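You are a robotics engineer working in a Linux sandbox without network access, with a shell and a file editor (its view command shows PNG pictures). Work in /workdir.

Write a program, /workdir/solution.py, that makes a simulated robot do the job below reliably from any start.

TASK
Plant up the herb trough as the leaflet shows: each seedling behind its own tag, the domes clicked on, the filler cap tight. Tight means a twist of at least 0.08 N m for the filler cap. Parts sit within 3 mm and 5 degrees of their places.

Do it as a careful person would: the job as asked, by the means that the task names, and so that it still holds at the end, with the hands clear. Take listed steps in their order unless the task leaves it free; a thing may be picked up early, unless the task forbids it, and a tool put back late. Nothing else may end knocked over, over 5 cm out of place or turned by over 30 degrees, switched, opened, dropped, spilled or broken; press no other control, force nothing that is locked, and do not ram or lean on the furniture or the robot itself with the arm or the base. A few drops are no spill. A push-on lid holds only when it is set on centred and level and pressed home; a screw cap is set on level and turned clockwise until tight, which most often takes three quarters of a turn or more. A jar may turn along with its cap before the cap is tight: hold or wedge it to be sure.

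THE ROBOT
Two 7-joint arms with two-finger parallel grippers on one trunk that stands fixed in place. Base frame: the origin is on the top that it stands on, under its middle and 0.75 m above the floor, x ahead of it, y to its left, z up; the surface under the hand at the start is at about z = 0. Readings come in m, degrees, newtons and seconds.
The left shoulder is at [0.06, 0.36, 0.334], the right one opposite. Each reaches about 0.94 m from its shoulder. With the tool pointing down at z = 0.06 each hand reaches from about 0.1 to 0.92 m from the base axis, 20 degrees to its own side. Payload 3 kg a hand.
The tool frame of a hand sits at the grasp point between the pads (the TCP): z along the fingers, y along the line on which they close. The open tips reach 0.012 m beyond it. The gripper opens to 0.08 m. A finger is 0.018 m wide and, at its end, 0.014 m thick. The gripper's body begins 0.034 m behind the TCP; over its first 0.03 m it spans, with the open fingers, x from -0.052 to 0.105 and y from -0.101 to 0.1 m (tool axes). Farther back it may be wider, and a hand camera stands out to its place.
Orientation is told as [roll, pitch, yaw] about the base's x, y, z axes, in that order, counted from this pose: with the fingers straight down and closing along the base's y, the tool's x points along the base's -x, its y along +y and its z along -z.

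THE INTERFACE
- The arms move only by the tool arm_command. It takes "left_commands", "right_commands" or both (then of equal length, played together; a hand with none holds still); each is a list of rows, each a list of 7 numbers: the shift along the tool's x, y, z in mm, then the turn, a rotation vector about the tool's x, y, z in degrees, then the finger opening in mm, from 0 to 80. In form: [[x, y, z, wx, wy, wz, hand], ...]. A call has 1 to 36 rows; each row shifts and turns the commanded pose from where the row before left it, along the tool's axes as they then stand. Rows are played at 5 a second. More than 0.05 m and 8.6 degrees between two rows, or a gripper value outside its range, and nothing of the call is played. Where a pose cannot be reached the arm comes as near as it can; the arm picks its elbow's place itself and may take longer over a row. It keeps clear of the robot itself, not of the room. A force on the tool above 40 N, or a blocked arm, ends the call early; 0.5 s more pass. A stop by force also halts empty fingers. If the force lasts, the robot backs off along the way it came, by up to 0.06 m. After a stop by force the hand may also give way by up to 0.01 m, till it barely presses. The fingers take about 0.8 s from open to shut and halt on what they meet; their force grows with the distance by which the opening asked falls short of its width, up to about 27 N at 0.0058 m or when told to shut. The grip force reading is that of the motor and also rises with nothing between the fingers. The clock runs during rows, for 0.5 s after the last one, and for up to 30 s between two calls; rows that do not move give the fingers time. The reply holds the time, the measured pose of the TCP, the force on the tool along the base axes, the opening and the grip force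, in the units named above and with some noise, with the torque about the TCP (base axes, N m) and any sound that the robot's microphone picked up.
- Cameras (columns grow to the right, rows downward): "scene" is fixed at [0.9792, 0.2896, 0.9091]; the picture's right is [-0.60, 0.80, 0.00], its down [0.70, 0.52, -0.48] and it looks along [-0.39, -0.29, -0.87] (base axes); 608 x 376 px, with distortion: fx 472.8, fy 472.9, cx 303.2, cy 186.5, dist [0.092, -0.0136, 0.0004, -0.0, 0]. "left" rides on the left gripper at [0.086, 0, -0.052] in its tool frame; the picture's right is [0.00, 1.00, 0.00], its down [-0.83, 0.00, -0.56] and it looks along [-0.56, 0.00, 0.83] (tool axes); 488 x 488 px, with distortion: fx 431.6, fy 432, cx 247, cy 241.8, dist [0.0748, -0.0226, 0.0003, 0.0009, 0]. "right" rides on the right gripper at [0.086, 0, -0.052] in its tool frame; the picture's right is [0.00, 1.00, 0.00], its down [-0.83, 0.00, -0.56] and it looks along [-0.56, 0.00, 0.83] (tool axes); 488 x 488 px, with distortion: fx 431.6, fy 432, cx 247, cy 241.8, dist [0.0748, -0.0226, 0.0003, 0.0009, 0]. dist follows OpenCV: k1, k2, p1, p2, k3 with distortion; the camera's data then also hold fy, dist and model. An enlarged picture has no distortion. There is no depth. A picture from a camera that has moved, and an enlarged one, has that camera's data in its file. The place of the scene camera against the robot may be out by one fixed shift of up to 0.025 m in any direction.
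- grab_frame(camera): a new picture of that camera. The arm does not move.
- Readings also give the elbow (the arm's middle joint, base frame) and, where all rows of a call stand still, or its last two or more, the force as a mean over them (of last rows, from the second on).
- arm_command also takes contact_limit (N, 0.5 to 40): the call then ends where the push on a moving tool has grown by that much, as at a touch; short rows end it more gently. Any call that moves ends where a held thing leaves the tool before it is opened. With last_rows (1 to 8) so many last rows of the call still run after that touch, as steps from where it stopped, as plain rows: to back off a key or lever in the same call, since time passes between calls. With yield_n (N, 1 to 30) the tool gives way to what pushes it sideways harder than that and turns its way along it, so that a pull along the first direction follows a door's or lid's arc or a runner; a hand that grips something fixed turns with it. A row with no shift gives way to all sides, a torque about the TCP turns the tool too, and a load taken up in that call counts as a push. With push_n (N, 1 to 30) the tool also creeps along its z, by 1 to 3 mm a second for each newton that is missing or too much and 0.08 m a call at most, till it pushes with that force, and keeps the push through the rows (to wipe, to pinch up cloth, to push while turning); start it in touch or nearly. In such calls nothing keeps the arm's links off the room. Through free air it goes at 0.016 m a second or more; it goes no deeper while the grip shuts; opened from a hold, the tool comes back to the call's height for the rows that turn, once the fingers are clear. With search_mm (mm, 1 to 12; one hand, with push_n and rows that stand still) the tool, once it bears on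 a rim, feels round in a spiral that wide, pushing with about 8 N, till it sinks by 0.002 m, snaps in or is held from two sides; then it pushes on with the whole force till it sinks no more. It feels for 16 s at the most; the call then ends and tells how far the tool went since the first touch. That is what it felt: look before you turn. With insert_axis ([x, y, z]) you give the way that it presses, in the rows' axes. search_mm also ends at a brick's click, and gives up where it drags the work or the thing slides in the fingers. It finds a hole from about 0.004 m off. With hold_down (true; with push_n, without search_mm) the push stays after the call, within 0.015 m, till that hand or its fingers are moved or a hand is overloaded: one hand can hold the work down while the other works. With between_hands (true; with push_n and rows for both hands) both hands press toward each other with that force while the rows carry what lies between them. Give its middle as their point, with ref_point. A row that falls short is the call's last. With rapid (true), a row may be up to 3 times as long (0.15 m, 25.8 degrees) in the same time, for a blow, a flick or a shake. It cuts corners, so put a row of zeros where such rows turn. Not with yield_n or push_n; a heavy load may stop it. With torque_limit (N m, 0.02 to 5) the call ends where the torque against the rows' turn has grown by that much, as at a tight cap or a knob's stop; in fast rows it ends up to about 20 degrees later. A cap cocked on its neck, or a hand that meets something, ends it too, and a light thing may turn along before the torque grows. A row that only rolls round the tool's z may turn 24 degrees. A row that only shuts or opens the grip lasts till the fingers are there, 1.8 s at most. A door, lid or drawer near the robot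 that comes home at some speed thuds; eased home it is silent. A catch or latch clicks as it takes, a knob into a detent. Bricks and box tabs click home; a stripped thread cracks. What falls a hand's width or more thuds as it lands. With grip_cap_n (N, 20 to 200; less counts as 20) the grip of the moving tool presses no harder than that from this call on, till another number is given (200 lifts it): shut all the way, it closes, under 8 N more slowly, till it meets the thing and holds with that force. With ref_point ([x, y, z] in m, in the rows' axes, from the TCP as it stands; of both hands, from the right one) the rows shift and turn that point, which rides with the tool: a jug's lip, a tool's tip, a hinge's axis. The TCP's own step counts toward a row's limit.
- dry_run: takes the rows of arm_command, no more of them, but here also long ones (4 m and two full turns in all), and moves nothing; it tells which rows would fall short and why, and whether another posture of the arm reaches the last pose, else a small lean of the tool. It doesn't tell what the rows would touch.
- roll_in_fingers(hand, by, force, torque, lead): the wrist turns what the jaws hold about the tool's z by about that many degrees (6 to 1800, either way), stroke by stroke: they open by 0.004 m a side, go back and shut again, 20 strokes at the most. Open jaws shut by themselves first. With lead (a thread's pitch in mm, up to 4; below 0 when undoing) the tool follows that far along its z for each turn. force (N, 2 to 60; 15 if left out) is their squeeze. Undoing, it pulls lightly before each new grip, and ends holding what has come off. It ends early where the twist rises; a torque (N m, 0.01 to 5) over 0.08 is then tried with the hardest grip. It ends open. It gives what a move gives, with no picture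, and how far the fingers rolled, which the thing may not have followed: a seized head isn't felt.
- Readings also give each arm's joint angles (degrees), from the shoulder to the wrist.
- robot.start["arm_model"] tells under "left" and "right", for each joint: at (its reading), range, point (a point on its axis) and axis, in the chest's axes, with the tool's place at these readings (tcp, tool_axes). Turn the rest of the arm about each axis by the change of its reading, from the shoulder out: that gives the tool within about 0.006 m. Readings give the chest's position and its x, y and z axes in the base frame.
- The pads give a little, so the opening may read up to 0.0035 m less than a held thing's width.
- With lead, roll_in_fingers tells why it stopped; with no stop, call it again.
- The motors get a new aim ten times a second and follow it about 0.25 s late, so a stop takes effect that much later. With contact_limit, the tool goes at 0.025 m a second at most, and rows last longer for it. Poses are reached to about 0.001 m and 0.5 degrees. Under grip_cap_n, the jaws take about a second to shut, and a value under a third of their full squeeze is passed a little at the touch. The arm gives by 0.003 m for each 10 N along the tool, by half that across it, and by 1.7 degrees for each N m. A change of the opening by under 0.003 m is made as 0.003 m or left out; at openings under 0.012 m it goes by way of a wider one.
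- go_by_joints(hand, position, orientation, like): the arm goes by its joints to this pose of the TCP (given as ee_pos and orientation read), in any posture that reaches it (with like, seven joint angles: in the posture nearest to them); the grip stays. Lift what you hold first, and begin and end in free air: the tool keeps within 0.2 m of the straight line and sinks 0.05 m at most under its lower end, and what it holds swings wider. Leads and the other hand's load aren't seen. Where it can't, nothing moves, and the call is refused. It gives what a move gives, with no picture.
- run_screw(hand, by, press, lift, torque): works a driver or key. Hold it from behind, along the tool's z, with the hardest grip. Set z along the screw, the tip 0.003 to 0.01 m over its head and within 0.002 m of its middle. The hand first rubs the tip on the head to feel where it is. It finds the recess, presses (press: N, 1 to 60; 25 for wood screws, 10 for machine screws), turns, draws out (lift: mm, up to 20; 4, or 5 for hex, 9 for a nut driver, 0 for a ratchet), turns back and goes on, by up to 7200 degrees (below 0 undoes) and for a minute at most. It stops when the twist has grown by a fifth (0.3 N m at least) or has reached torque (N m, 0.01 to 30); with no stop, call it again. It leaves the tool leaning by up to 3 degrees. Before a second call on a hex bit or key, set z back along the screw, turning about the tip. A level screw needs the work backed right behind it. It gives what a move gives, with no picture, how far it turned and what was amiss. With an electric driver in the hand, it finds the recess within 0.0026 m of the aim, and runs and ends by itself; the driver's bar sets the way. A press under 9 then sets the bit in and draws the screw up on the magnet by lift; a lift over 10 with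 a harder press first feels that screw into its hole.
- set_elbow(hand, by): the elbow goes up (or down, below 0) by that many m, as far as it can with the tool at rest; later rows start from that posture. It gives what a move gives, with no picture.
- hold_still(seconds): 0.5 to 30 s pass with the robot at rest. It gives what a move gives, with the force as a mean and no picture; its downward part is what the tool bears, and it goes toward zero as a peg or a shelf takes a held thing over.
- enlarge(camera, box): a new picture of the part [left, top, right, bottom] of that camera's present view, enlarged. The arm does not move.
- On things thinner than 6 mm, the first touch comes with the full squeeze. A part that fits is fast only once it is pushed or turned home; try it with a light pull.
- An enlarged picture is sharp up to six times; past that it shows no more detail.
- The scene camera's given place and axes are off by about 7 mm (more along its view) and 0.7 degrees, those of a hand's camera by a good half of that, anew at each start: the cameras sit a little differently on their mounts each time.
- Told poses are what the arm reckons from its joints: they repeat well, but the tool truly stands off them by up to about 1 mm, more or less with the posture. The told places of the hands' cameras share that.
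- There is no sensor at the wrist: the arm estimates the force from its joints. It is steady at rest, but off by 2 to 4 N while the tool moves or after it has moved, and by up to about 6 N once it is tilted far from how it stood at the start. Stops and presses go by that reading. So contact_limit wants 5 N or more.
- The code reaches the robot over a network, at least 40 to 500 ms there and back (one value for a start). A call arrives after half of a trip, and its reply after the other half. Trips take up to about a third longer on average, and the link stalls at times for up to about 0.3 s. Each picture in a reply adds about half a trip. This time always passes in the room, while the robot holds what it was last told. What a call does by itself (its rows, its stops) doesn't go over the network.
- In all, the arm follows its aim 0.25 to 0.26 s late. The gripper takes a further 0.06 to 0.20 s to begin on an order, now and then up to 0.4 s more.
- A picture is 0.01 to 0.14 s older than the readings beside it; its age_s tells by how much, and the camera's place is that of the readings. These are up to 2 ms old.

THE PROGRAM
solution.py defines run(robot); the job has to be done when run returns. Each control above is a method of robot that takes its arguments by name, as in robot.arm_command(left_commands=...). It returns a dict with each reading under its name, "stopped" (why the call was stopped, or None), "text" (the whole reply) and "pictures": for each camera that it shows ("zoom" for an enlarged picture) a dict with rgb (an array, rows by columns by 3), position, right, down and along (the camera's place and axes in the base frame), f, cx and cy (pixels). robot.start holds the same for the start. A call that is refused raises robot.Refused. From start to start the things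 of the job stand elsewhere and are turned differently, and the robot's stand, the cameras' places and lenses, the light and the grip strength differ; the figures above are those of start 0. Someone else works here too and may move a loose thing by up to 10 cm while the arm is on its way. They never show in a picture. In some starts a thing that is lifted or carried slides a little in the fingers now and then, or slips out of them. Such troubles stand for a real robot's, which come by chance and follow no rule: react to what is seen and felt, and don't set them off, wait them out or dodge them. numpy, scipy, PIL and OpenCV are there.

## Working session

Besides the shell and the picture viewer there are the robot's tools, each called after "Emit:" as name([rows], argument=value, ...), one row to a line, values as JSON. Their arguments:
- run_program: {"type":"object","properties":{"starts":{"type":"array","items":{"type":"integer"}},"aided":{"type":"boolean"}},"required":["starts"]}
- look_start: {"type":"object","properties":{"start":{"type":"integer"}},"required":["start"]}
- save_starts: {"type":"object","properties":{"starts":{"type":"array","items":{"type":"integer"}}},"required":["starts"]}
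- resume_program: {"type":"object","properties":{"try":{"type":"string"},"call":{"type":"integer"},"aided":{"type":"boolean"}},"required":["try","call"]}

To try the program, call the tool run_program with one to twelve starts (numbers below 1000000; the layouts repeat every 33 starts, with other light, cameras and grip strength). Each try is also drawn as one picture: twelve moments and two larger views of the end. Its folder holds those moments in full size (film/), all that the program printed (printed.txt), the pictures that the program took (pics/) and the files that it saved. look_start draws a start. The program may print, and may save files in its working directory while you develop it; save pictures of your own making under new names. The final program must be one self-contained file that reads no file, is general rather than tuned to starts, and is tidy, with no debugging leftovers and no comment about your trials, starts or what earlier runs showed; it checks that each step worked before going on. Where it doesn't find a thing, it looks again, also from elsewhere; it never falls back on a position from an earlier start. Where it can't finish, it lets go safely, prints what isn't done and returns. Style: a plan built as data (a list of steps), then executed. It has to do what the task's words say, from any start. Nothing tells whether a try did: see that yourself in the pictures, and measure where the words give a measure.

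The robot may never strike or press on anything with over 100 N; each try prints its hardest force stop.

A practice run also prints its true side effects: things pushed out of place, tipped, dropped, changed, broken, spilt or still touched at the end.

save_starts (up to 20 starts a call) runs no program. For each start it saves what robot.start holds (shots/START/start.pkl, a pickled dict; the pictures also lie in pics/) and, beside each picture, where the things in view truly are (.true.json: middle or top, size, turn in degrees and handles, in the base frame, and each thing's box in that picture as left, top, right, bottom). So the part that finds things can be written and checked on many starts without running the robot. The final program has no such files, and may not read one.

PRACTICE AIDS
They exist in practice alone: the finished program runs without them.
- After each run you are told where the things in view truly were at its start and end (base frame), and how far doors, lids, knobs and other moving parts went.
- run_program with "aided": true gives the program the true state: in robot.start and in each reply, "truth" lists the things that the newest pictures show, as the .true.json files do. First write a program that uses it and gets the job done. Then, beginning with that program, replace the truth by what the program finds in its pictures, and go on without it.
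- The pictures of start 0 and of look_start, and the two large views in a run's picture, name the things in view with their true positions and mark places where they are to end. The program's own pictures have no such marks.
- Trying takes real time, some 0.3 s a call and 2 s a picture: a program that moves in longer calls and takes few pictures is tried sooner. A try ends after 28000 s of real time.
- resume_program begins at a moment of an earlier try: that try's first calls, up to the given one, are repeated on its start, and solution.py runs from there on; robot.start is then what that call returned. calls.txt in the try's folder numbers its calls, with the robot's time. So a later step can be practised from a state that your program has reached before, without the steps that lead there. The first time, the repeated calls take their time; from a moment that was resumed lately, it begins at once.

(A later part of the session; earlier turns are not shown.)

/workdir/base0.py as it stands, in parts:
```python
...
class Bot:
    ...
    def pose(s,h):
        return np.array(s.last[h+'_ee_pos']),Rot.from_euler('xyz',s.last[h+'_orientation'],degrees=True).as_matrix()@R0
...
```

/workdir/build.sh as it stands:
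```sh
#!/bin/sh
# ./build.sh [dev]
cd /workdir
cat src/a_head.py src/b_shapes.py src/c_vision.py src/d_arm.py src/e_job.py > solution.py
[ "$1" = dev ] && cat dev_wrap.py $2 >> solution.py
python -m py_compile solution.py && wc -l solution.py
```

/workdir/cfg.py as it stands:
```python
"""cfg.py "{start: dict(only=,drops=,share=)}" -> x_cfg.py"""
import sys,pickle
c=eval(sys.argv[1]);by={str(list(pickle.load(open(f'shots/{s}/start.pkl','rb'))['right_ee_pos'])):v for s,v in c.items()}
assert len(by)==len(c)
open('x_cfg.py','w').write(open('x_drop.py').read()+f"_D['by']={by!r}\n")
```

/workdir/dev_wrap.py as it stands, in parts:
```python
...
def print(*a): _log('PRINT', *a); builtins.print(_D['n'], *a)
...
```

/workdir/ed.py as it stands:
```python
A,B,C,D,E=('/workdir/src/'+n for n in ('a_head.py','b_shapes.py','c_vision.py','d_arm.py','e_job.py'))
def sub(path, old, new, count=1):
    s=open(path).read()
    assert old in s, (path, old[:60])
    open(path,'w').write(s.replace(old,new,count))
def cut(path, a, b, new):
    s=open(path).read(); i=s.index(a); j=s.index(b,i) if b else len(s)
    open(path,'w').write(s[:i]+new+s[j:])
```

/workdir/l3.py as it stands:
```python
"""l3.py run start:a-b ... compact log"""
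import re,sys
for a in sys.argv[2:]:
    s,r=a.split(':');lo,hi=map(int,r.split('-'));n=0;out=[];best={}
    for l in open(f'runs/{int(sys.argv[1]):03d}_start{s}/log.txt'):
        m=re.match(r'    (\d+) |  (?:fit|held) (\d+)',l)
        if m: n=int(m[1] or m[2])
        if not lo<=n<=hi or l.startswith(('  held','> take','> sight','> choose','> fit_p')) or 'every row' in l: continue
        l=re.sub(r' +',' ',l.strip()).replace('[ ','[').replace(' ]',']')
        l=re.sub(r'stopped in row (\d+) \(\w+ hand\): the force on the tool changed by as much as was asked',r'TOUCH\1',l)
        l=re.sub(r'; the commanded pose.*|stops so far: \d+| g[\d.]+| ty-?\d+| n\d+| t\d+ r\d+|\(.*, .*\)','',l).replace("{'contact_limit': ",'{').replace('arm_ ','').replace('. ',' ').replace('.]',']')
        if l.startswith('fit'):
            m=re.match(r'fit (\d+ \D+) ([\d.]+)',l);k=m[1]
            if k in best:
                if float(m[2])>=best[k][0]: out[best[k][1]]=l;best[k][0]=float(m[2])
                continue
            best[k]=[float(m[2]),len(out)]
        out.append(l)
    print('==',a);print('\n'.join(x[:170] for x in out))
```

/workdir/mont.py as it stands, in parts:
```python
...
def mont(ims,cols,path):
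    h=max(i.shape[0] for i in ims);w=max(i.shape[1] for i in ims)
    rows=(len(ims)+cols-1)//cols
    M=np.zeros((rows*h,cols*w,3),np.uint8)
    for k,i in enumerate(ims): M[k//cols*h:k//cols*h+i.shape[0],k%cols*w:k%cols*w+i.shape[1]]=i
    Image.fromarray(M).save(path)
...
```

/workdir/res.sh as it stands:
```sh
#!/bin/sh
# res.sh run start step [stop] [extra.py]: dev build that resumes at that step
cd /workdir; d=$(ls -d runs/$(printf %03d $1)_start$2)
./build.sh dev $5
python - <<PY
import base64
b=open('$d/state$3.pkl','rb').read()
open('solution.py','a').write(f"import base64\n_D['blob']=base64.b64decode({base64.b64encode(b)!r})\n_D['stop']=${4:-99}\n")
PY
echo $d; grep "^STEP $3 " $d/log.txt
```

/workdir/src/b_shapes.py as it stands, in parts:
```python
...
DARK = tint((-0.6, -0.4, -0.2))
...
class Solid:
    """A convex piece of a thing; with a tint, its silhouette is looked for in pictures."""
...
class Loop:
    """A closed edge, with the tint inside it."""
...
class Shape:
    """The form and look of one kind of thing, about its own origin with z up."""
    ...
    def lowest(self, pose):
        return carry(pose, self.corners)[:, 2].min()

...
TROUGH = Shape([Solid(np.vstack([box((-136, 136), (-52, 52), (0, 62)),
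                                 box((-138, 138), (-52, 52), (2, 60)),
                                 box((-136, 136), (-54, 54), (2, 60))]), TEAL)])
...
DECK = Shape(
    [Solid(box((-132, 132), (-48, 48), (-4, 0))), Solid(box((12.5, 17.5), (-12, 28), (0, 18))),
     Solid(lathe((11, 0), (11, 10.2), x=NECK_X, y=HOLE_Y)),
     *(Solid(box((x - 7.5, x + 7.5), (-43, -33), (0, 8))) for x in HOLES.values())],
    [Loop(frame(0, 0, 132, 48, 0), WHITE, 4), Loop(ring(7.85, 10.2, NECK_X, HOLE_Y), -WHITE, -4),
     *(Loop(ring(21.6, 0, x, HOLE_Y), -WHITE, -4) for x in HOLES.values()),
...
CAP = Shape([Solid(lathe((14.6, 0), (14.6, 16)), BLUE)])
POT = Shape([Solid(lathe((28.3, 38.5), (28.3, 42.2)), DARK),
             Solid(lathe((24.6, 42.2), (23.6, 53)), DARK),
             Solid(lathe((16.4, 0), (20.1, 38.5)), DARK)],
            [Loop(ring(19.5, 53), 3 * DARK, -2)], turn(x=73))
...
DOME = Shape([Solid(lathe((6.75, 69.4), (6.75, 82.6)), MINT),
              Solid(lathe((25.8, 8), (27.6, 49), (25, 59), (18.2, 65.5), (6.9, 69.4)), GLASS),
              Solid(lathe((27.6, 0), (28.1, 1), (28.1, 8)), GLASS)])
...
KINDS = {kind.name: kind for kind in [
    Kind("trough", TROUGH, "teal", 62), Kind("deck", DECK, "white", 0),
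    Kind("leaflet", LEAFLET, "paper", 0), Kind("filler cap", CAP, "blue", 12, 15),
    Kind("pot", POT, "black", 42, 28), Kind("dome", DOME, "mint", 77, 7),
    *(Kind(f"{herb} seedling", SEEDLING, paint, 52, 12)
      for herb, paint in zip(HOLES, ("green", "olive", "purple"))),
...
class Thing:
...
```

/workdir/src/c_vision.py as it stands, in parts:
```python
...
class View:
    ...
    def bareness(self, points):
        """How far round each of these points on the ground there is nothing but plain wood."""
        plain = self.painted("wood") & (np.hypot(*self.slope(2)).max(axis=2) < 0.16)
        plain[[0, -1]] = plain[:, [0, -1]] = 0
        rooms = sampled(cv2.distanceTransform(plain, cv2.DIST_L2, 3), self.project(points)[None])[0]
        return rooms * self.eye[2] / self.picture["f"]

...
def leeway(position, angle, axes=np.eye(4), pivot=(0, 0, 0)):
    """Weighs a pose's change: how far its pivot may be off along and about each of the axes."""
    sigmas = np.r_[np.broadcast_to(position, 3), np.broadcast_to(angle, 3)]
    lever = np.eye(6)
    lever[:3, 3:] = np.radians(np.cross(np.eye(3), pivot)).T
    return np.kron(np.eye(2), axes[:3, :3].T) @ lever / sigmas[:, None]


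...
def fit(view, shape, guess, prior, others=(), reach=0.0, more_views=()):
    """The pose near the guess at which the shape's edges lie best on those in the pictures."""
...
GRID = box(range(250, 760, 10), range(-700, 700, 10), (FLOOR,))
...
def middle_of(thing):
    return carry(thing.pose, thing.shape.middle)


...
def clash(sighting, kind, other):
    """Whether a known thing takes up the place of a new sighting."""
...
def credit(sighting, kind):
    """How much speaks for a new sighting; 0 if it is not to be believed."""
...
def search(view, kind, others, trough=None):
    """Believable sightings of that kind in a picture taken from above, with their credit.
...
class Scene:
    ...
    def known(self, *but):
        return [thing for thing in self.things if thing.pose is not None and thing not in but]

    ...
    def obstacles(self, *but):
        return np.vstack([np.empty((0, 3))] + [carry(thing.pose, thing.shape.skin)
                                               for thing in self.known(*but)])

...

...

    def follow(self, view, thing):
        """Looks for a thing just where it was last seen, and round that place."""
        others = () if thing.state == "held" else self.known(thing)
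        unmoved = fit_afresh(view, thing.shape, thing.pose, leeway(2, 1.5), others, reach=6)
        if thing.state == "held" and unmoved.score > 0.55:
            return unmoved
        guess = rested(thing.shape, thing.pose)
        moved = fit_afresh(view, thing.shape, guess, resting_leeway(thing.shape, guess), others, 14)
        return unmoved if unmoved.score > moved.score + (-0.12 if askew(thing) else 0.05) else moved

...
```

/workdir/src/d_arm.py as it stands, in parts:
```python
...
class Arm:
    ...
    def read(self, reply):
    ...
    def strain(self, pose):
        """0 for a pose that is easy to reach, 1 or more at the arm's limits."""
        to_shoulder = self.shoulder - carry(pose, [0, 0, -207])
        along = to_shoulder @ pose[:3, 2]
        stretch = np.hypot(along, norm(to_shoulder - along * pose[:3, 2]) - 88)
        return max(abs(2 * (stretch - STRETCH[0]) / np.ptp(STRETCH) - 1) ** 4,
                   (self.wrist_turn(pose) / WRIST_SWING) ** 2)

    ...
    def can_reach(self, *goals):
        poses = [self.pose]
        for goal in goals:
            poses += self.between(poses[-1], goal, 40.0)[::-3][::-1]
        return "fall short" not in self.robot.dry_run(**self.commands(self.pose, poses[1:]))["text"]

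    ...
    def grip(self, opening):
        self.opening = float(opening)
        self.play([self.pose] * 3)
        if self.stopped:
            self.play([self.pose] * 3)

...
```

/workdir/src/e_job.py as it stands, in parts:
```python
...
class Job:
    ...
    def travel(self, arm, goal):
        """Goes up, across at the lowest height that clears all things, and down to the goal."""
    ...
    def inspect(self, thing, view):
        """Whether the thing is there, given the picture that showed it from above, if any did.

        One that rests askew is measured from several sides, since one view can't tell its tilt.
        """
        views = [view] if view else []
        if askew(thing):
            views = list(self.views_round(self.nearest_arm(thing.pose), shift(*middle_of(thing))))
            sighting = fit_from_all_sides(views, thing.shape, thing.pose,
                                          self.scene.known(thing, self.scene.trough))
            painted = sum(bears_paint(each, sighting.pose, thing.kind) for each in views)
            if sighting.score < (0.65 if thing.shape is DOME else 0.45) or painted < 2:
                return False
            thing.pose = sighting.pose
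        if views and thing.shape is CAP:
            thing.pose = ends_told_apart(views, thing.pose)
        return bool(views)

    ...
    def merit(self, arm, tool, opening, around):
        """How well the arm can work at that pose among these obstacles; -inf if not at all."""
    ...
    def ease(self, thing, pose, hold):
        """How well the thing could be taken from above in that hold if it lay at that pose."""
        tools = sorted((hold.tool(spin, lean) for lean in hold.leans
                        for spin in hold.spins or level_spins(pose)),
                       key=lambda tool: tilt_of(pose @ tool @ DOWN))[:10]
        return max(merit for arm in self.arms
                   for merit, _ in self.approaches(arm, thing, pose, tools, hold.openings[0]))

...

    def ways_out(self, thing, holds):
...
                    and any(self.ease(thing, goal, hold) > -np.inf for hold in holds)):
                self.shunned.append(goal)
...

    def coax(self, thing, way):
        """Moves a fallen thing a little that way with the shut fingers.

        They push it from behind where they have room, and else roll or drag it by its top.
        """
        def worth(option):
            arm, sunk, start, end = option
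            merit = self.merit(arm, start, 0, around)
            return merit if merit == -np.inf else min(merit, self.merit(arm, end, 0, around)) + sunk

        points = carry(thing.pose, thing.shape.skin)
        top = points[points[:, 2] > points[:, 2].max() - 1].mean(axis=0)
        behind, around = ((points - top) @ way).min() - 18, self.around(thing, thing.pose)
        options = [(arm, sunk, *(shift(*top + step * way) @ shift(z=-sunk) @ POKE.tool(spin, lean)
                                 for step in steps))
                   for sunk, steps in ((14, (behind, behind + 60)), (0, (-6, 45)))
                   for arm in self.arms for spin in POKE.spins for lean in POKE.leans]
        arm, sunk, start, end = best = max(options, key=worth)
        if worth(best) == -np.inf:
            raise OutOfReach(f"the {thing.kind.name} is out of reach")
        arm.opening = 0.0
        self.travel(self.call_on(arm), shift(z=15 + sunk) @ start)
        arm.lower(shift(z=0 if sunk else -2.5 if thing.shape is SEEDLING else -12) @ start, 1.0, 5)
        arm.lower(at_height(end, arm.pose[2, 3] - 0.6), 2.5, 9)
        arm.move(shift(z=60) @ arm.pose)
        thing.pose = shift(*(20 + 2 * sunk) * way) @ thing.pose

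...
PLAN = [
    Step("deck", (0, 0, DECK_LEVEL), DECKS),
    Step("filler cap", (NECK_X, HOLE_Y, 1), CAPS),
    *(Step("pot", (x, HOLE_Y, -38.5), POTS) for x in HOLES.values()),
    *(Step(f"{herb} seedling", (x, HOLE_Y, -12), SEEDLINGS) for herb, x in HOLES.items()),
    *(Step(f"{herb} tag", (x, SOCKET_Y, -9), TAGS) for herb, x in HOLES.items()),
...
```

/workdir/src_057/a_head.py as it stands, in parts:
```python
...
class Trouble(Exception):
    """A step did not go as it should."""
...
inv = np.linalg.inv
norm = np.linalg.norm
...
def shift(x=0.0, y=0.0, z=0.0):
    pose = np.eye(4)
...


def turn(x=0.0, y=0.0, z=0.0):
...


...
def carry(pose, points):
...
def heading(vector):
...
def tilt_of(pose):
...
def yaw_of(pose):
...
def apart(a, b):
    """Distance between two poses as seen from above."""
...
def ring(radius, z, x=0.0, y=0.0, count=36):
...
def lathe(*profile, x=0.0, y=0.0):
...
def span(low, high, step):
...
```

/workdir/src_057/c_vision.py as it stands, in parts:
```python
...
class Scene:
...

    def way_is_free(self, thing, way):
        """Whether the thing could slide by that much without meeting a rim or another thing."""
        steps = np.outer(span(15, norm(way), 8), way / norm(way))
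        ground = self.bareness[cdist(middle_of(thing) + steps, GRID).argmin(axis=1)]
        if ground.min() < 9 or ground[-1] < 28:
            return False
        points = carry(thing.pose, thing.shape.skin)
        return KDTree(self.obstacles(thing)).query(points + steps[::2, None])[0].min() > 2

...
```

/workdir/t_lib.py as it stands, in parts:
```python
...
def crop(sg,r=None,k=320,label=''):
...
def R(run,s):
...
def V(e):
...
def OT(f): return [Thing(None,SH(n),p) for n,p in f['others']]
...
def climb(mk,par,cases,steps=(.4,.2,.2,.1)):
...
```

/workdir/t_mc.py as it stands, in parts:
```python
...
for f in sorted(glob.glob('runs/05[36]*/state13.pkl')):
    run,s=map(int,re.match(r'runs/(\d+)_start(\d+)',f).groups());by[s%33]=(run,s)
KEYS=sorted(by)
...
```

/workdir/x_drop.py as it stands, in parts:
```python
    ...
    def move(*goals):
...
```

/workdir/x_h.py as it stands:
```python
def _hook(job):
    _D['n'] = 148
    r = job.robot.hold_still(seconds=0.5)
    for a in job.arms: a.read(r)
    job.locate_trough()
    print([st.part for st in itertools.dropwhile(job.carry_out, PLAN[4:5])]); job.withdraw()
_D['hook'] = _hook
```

View /workdir/v/a.png

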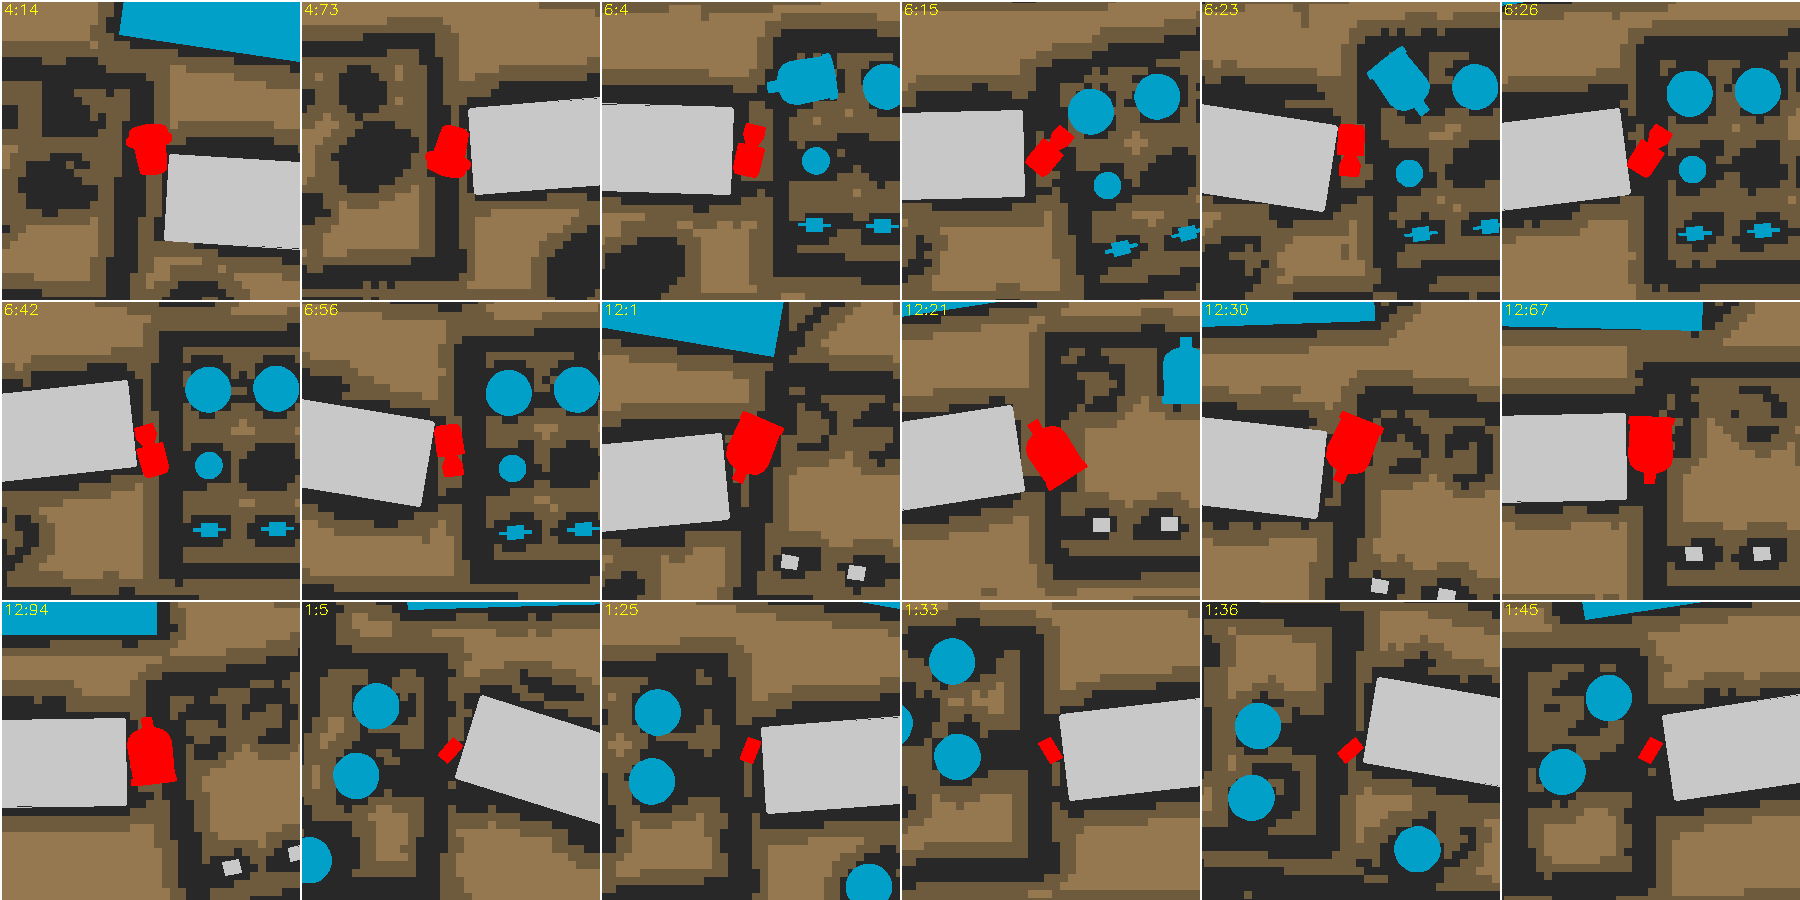

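```bash
cd /workdir && python - <<'P'
from ed import *
cut(C,'    def way_is_free(self','    def follow(self','''    def free_ways(self, thing):
        """Shifts that would slide the thing onto bare ground; first the short, roomy ones across
        its axis, last those that brush along a wall or a rim."""
        middle, walls, ways = middle_of(thing), KDTree(self.obstacles(thing)), []
        core = middle + 0.8 * (carry(thing.pose, thing.shape.skin) - middle)
        directions = carry(turn(z=yaw_of(self.trough.pose)), ring(1, 0, count=24))
        for length, direction in itertools.product((25, 50, 90, 140, 200), directions):
            steps = np.outer(span(15, length, 8), direction)
            ground = self.bareness[cdist(middle + steps, GRID).argmin(axis=1)]
            if ground[-1] >= 28 and walls.query(core + steps[::2, None])[0].min() > 2:
                ways.append((max(9 - ground.min(), 0), length, abs(direction @ thing.pose[:3, 2]),
                             *steps[-1]))
        return [np.array(way[3:]) for way in sorted(ways) if way[0] < 7]

''')
cut(E,'    def ways_out(self, thing, holds):','    def coax','''    def ways_out(self, thing, holds):
        """Directions in which a fallen thing would get to where it could be taken."""
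        tried = set()
        for way in self.scene.free_ways(thing) if tilt_of(thing.pose) > 65 else ():
            goal, course = shift(*way) @ thing.pose, round(heading(way))
            if (course not in tried and all(apart(goal, other) > 12 for other in self.shunned)
                    and any(self.ease(thing, goal, hold) > -np.inf for hold in holds)):
                self.shunned.append(goal)
                tried.add(course)
                yield way / norm(way)

''')
sub(E,' if tilt_of(mover.pose) > 65 else ():',':')
P
cat > t_w2.py <<'E'
from t_mc import *
cs=[(9,k) for k in (16,17,20,22,24,27,36,44,52,58,61,63,65,80,82,83)]+[(1,k) for k in (5,25,33,36,45,54,56,60,64,72,88,92,95)]+[(4,14),(4,73)]+[(6,k) for k in (4,15,23,26,42,56)]+[(12,k) for k in (1,21,30,67,94)]
cv2.setNumThreads(1)
with Pool(2) as p: print(' '.join(f'{x[0]}:{x[1]}{r}({t:.0f})' for x,r,m,t in p.map(one,cs,1)))
E
export OMP_NUM_THREADS=1 OPENBLAS_NUM_THREADS=1; timeout 500 python t_w2.py
```

```text
9:16n(3) 9:17c(1) 9:20c(1) 9:22?(11) 9:24!(0) 9:27?(9) 9:36c(2) 9:44c(1) 9:52c(1) 9:58?(9) 9:61?(11) 9:63?(9) 9:65c(1) 9:80c(1) 9:82n(3) 9:83?(4) 1:5!(1) 1:25c(2) 1:33!(1) 1:36!(1) 1:45!(1) 1:54c(2) 1:56c(2) 1:60c(2) 1:64!(1) 1:72c(2) 1:88!(1) 1:92!(1) 1:95!(1) 4:14c(3) 4:73c(3) 6:4!(2) 6:15c(3) 6:23c(3) 6:26!(2) 6:42c(3) 6:56c(3) 12:1!(4) 12:21c(5) 12:30c(5) 12:67c(5) 12:94c(5)
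```

```bash
cd /workdir && cat > t_w3.py <<'E'
from t_lib import *
pics,fits=R(61,414533)
f=[f for f in fits if f['shape']=='pot' and f['score']>.66][0];pose=f['pose'];ims=[]
for n in sorted(pics)[:18]:
    v=V(pics[n]);sg=fit(v,POT,pose,leeway(2,1.5),OT(f)+[Thing(None,TROUGH,pics[n]['things'][0][2])]);ims.append(crop(sg,k=300,label=str(n)+' %.2f'%credit(sg,KINDS['pot'])))
mont(ims,6,'v/a.png')
E
python t_w3.py
```

```text
(no output)
```

View /workdir/v/a.png

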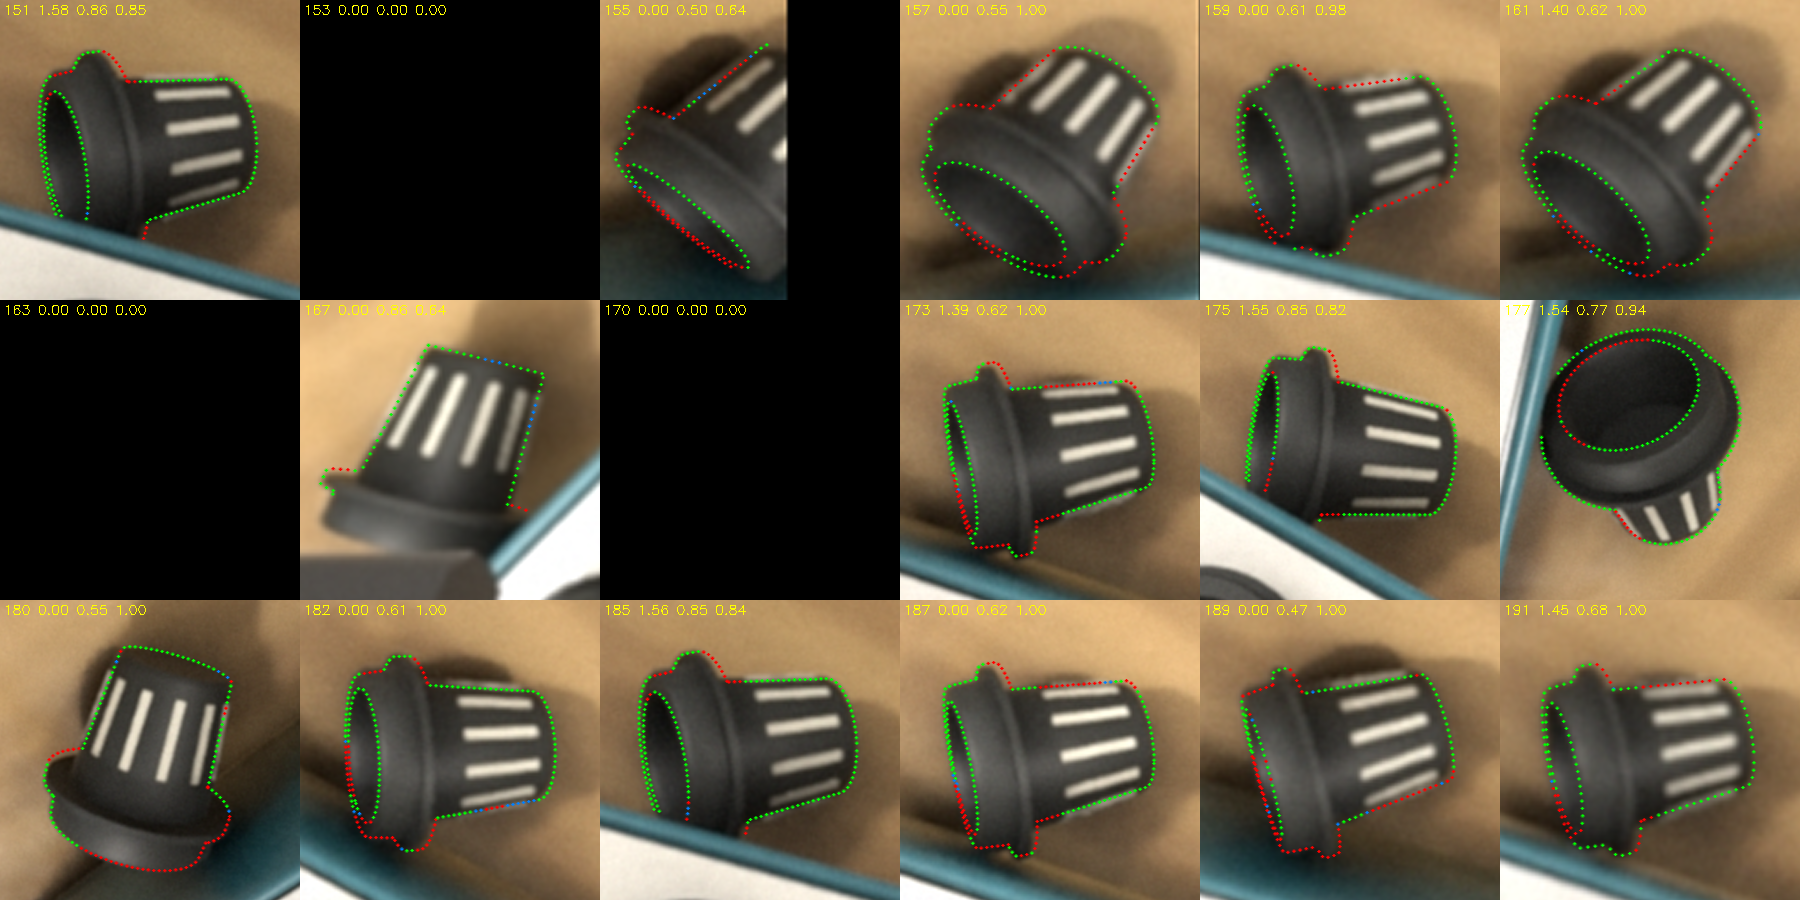

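```bash
cd /workdir && cat > t_w3.py <<'E'
from t_lib import *
import re
cases=[]
for d in sorted(glob.glob('runs/0[3-6]*/log.txt')):
    if not re.search(r'fit \d+ pot .*tt7\d',open(d).read()): continue
    run,s=re.match(r'runs/(\d+)_start(\d+)',d).groups();pics,fits=R(run,s);seen=set();k=0
    for f in fits:
        if f['shape']=='pot' and f['ctx']=='inspect' and f['score']>.6 and 68<tilt_of(f['pose'])<78 and f['n'] not in seen and k<1:
            seen.add(f['n']);k+=1
            ns=sorted(pics);i=ns.index(f['n'])
            for n in ns[max(i-1,0):i+4]: cases.append((V(pics[n]),f['pose'],leeway(2,1.5),OT(f)+[Thing(None,TROUGH,pics[n]['things'][0][2])]))
    print(run,s,k,end='; ')
print(len(cases))
def mk(a,b,c,d,e,f,g,h): return Shape([Solid(lathe((a, b), (a, c)), DARK),Solid(lathe((d, c), (e, 53)), DARK),Solid(lathe((f, 0), (g, b)), DARK)],[Loop(ring(h, 53), 3 * DARK, -2)], turn(x=73))
def sc(sh): return np.percentile([fit(v,sh,g,p,o).score for v,g,p,o in cases],(0,10,25,50,75))
print(sc(POT))
sh=climb(mk,dict(a=28.3,b=38.5,c=42.2,d=24.6,e=23.6,f=16.4,g=20.1,h=19.5),cases,(.5,.25))
print(sc(sh))
E
export OMP_NUM_THREADS=1 OPENBLAS_NUM_THREADS=1; timeout 560 python t_w3.py
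```

```text
033 1 0; 033 6 0; 039 12 1; 039 17 1; 039 3 1; 039 5 1; 039 8 1; 061 414533 1; 30
[0.55 0.61 0.69 0.77 0.84]
0.46806680454815075
0.558 {'a': 28.3, 'b': 40.0, 'c': 42.7, 'd': 26.6, 'e': 23.6, 'f': 15.9, 'g': 21.6, 'h': 19.5}
0.562 {'a': 28.3, 'b': 40.0, 'c': 42.7, 'd': 25.85, 'e': 23.85, 'f': 15.9, 'g': 21.6, 'h': 19.5}
[0.62 0.68 0.77 0.84 0.9 ]
```

```bash
cd /workdir && cat > t_w4.py <<'E'
from t_lib import *
import re,collections
def mk(a,b,c,d,e,f,g,h): return Shape([Solid(lathe((a, b), (a, c)), DARK),Solid(lathe((d, c), (e, 53)), DARK),Solid(lathe((f, 0), (g, b)), DARK)],[Loop(ring(h, 53), 3 * DARK, -2)], turn(x=73))
shs=[POT,mk(28.3,40,42.5,25.2,23.7,16,21.4,19.5),mk(28.3,40,42.7,25.85,23.85,15.9,21.6,19.5)]
res=collections.defaultdict(list)
for d in sorted(glob.glob('runs/05[36]*/log.txt')):
    run,s=re.match(r'runs/(\d+)_start(\d+)',d).groups();pics,fits=R(run,s);seen=set()
    for f in fits:
        if f['shape']=='pot' and f['n'] not in seen:
            seen.add(f['n']);v=V(pics[f['n']]);sg=[fit(v,sh,f['guess'],f['prior'],OT(f),f['reach']) for sh in shs]
            res[f['ctx']].append([x.score for x in sg]+[norm((x.pose-sg[0].pose)[:2,3]) for x in sg[1:]]+[(x.pose-sg[0].pose)[2,3] for x in sg[1:]])
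for k,r in res.items(): print(k,len(r),np.mean(r,0),np.min(r,0)[:3],np.max(r,0)[3:])
E
export OMP_NUM_THREADS=1 OPENBLAS_NUM_THREADS=1; timeout 560 python t_w4.py
```

```text
pick 157 [0.88 0.89 0.89 0.58 0.63 0.19 0.02] [0.01 0.01 0.02] [1.89 1.91 1.48 1.48]
sight_load 228 [0.72 0.75 0.76 0.56 0.6  0.11 0.02] [0.09 0.11 0.11] [1.18 1.28 0.28 0.2 ]
check_seated 72 [ 0.96  0.96  0.96  0.5   0.62  0.01 -0.13] [0.86 0.87 0.88] [ 0.84  0.93  0.1  -0.04]
set_in 341 [ 0.96  0.96  0.96  0.25  0.26 -0.   -0.01] [0.74 0.79 0.78] [0.56 0.58 0.01 0.  ]
inspect 1 [0.87 0.87 0.87 0.33 0.41 1.79 1.74] [0.87 0.87 0.87] [0.33 0.41 1.79 1.74]
hand_over 2 [0.76 0.78 0.78 0.44 0.52 0.18 0.1 ] [0.72 0.76 0.75] [0.69 0.65 0.2  0.21]
```

```bash
cd /workdir && python - <<'P'
s=open('t_w4.py').read()
i=s.index("            res[f['ctx']]")
s=s[:i]+'''            e=pics[f['n']];q=[np.array(t['centre'])*1000 for t in e['truth'] if 'wick' in t['name']]
            if q and sg[0].score>.5: res[f['ctx']].append(np.concatenate([e['pose'][:3,:3].T@min([carry(x.pose,POT.middle)-c for c in q],key=norm) for x in sg[:2]]))
        if f['shape']=='deck' and f['ctx']=='set_in' and f['score']>.8:
            e=pics[f['n']];q=[np.array(t['centre'])*1000 for t in e['truth'] if 'deck' in t['name']]
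            if q: res['deck'].append(e['pose'][:3,:3].T@(carry(f['pose'],DECK.middle)-q[0]))
for k,r in res.items(): print(k,len(r),np.mean(r,0),np.std(r,0))
'''
open('t_w4.py','w').write(s)
P
export OMP_NUM_THREADS=1 OPENBLAS_NUM_THREADS=1; timeout 560 python t_w4.py
```

```text
deck 1064 [-0.   -0.1  -0.89] [0.64 0.75 0.77]
pick 152 [-0.25 -0.15  0.04  0.19 -0.14 -0.13] [0.45 0.53 0.55 0.48 0.52 0.48]
sight_load 225 [-0.56 -0.06 -0.06 -0.13 -0.06 -0.15] [0.55 0.57 0.64 0.5  0.57 0.61]
check_seated 72 [ 0.04 -0.01 -0.31  0.36 -0.01 -0.3 ] [0.51 0.53 0.51 0.5  0.54 0.49]
set_in 341 [ 0.2   0.   -0.79  0.44  0.   -0.79] [0.64 0.66 0.8  0.66 0.66 0.8 ]
hand_over 2 [ 0.74  0.37 -0.26  0.99  0.32 -0.35] [0.38 0.04 0.36 0.11 0.01 0.17]
```

```bash
cd /workdir && sed -i 's/mk(28.3,40,42.5,25.2,23.7,16,21.4,19.5),mk(28.3,40,42.7,25.85,23.85,15.9,21.6,19.5)/mk(28.4,39.7,42.2,25.2,23.7,16,21.3,19.5)/' t_w4.py && export OMP_NUM_THREADS=1 OPENBLAS_NUM_THREADS=1; timeout 280 python t_w4.py; sed -i 's/^sh=climb.*/sh=mk(28.4,39.7,42.2,25.2,23.7,16,21.3,19.5)/' t_w3.py; timeout 250 python t_w3.py
```

```text
deck 1064 [-0.   -0.1  -0.89] [0.64 0.75 0.77]
pick 152 [-0.25 -0.15  0.04 -0.09 -0.15  0.09] [0.45 0.53 0.55 0.48 0.52 0.49]
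sight_load 225 [-0.56 -0.06 -0.06 -0.37 -0.05 -0.05] [0.55 0.57 0.64 0.5  0.57 0.61]
check_seated 72 [ 0.04 -0.01 -0.31  0.1  -0.01 -0.15] [0.51 0.53 0.51 0.51 0.53 0.5 ]
set_in 341 [ 0.2   0.   -0.79  0.31  0.   -0.78] [0.64 0.66 0.8  0.65 0.66 0.8 ]
hand_over 2 [ 0.74  0.37 -0.26  0.68  0.34 -0.12] [0.38 0.04 0.36 0.12 0.03 0.21]
033 1 0; 033 6 0; 039 12 1; 039 17 1; 039 3 1; 039 5 1; 039 8 1; 061 414533 1; 30
[0.55 0.61 0.69 0.77 0.84]
[0.65 0.69 0.76 0.82 0.9 ]
```

```bash
cd /workdir && python - <<'P'
from ed import *
sub(B,'''POT = Shape([Solid(lathe((28.3, 38.5), (28.3, 42.2)), DARK),
             Solid(lathe((24.6, 42.2), (23.6, 53)), DARK),
             Solid(lathe((16.4, 0), (20.1, 38.5)), DARK)],''','''POT = Shape([Solid(lathe((28.4, 39.7), (28.4, 42.2)), DARK),
             Solid(lathe((25.2, 42.2), (23.7, 53)), DARK),
             Solid(lathe((16, 0), (21.3, 39.7)), DARK)],''')
sub(E,'''            if sighting.score < (0.65 if thing.shape is DOME else 0.45) or painted < 2:
''','''            mistaken = any(other.shape is thing.shape and other.state == "seated"
                           and clash(sighting, thing.kind, other) for other in self.scene.known())
            if sighting.score < (0.65 if thing.shape is DOME else 0.45) or painted < 2 or mistaken:
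''')
P
./res.sh 60 414533 4 4 x_h.py
```

```text
2071 solution.py
runs/060_start414533
STEP 4 pot call 144 t354 r366
```

Emit:
resume_program(try="059_start414533", call=148, aided=true)

```text
start 414533: the program ran to its end; ended at 625 s after 108 calls; force stops 0; side effects: none; picture: runs/062_start414533/film.png
truly, at the start (base frame, m): herb trough middle [0.542, -0.095, 0.031], turned 104.0 degrees; pot deck middle [0.585, -0.526, 0.024], turned 9.0 degrees; wick pot middle [0.685, -0.226, 0.027], turned -44.0 degrees; basil seedling middle [0.553, 0.246, 0.036], turned 86.0 degrees; basil tag middle [0.638, 0.325, 0.025], turned 86.0 degrees; wick pot middle [0.569, -0.377, 0.032], turned 94.0 degrees; chive seedling middle [0.565, 0.348, 0.038], turned -177.0 degrees; chive tag middle [0.627, 0.156, 0.025], turned 86.0 degrees; wick pot middle [0.383, -0.36, 0.027], turned 100.0 degrees; red kale seedling middle [0.547, 0.161, 0.035], turned 86.0 degrees; red kale tag middle [0.632, 0.241, 0.025], turned 86.0 degrees; filler cap middle [0.564, -0.308, 0.013], turned 94.0 degrees; clear dome middle [0.452, 0.167, 0.047], turned 86.0 degrees; clear dome middle [0.458, 0.252, 0.047], turned 86.0 degrees; clear dome middle [0.463, 0.336, 0.047], turned 86.0 degrees; folded shorts middle [0.525, 0.617, 0.024], turned 92.0 degrees
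truly, at the end (base frame, m): herb trough middle [0.542, -0.095, 0.031], turned 103.0 degrees; pot deck middle [0.542, -0.095, 0.067], turned 104.0 degrees; wick pot middle [0.555, -0.184, 0.048], turned 0.0 degrees; basil seedling middle [0.553, 0.246, 0.036], turned 86.0 degrees; basil tag middle [0.638, 0.325, 0.025], turned 86.0 degrees; wick pot middle [0.538, -0.117, 0.048], turned 118.0 degrees; chive seedling middle [0.565, 0.348, 0.038], turned -177.0 degrees; chive tag middle [0.627, 0.156, 0.025], turned 86.0 degrees; wick pot middle [0.523, -0.048, 0.048], turned 119.0 degrees; red kale seedling middle [0.547, 0.161, 0.035], turned 86.0 degrees; red kale tag middle [0.632, 0.241, 0.025], turned 86.0 degrees; filler cap middle [0.509, 0.008, 0.069], turned -69.0 degrees; clear dome middle [0.452, 0.167, 0.047], turned 86.0 degrees; clear dome middle [0.458, 0.252, 0.047], turned 86.0 degrees; clear dome middle [0.463, 0.336, 0.047], turned 86.0 degrees; folded shorts middle [0.525, 0.617, 0.024], turned 92.0 degrees
253 []
```

```bash
cd /workdir && python l3.py 62 414533:148-260 | grep '^>' | tr '\n' ';' ; echo; cat >> x_drop.py <<'E'
_set_in3 = Job.set_in
def _set_in4(job, arm, step, spin, bias):
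    i = [k for k, s in enumerate(PLAN) if s is step][0]
    if not isinstance(_D['drops'].get(i), str): return _set_in3(job, arm, step, spin, bias)
    where = _D['drops'].pop(i); th = arm.load
    rng = np.random.default_rng([i, _D.get('seed', 0), int(1e4 * job.robot.start['left_ee_pos'][0])])
    r = 0.8 * th.shape.radius + rng.uniform(0, 8)
    xy = dict(front=(rng.uniform(-110, 130), -54 - r), back=(rng.uniform(-110, 130), 54 + r), left=(138 + r, rng.uniform(-40, 40)), right=(-138 - r, rng.uniform(-40, 40)))[where]
    around = job.scene.obstacles(th); tree = KDTree(around)
    for z in range(40, 200, 2):
        for _ in range(30):
            pose = job.scene.trough.pose @ shift(*xy, z) @ turn(z=rng.uniform(0, 360)) @ turn(x=60 if th.shape is CAP else 45) @ turn(z=rng.uniform(0, 360)) @ shift(*-th.shape.middle)
            tool = pose @ inv(arm.grasp)
            if th.shape.lowest(pose) > 18 and arm.strain(tool) < .85 and job.merit(arm, tool, arm.width + 22, around) > 4 and tree.query(carry(pose, th.shape.skin))[0].min() > 4 and arm.can_reach(shift(z=70) @ tool, tool): break
        else: continue
        break
    job.travel(arm, shift(z=70) @ tool); arm.move(tool); print(f'DEV DROP {i} {where} z{z}')
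    w = arm.opening; arm.grip(min(80, arm.width + 16)); arm.move(shift(z=60) @ arm.pose); arm.grip(w)
    raise Trouble('dropped')
Job.set_in = _set_in4
E
python cfg.py "{1:dict(only=(0,8,9,10),drops={8:'front',9:'front',10:'left'}),3:dict(only=(0,8,9,10),drops={8:'left',9:'front',10:'front'}),6:dict(only=(0,1,2,3,4),drops={1:'right',3:'back',4:'right'}),7:dict(only=(0,1,2,3,4),drops={1:'front',3:'right',4:'back'}),10:dict(only=(0,2,3,4,5,6,7),drops={5:'left',6:'front',7:'back'}),16:dict(only=(0,2,3,4,11,12,13),drops={11:'left',12:'back',13:'left'})}"; ./build.sh dev x_cfg.py
```

```text
> inspect pot;> inspect pot;> make_room pot;> coax pot;> inspect pot;> make_room pot;> coax pot;> inspect pot;> make_room pot;> pick right pot at45.5 lean45;> set_down right;> inspect pot;> pick right pot at45.5 lean15;> set_in right pot;> check_seated right pot pot;
2124 solution.py
```

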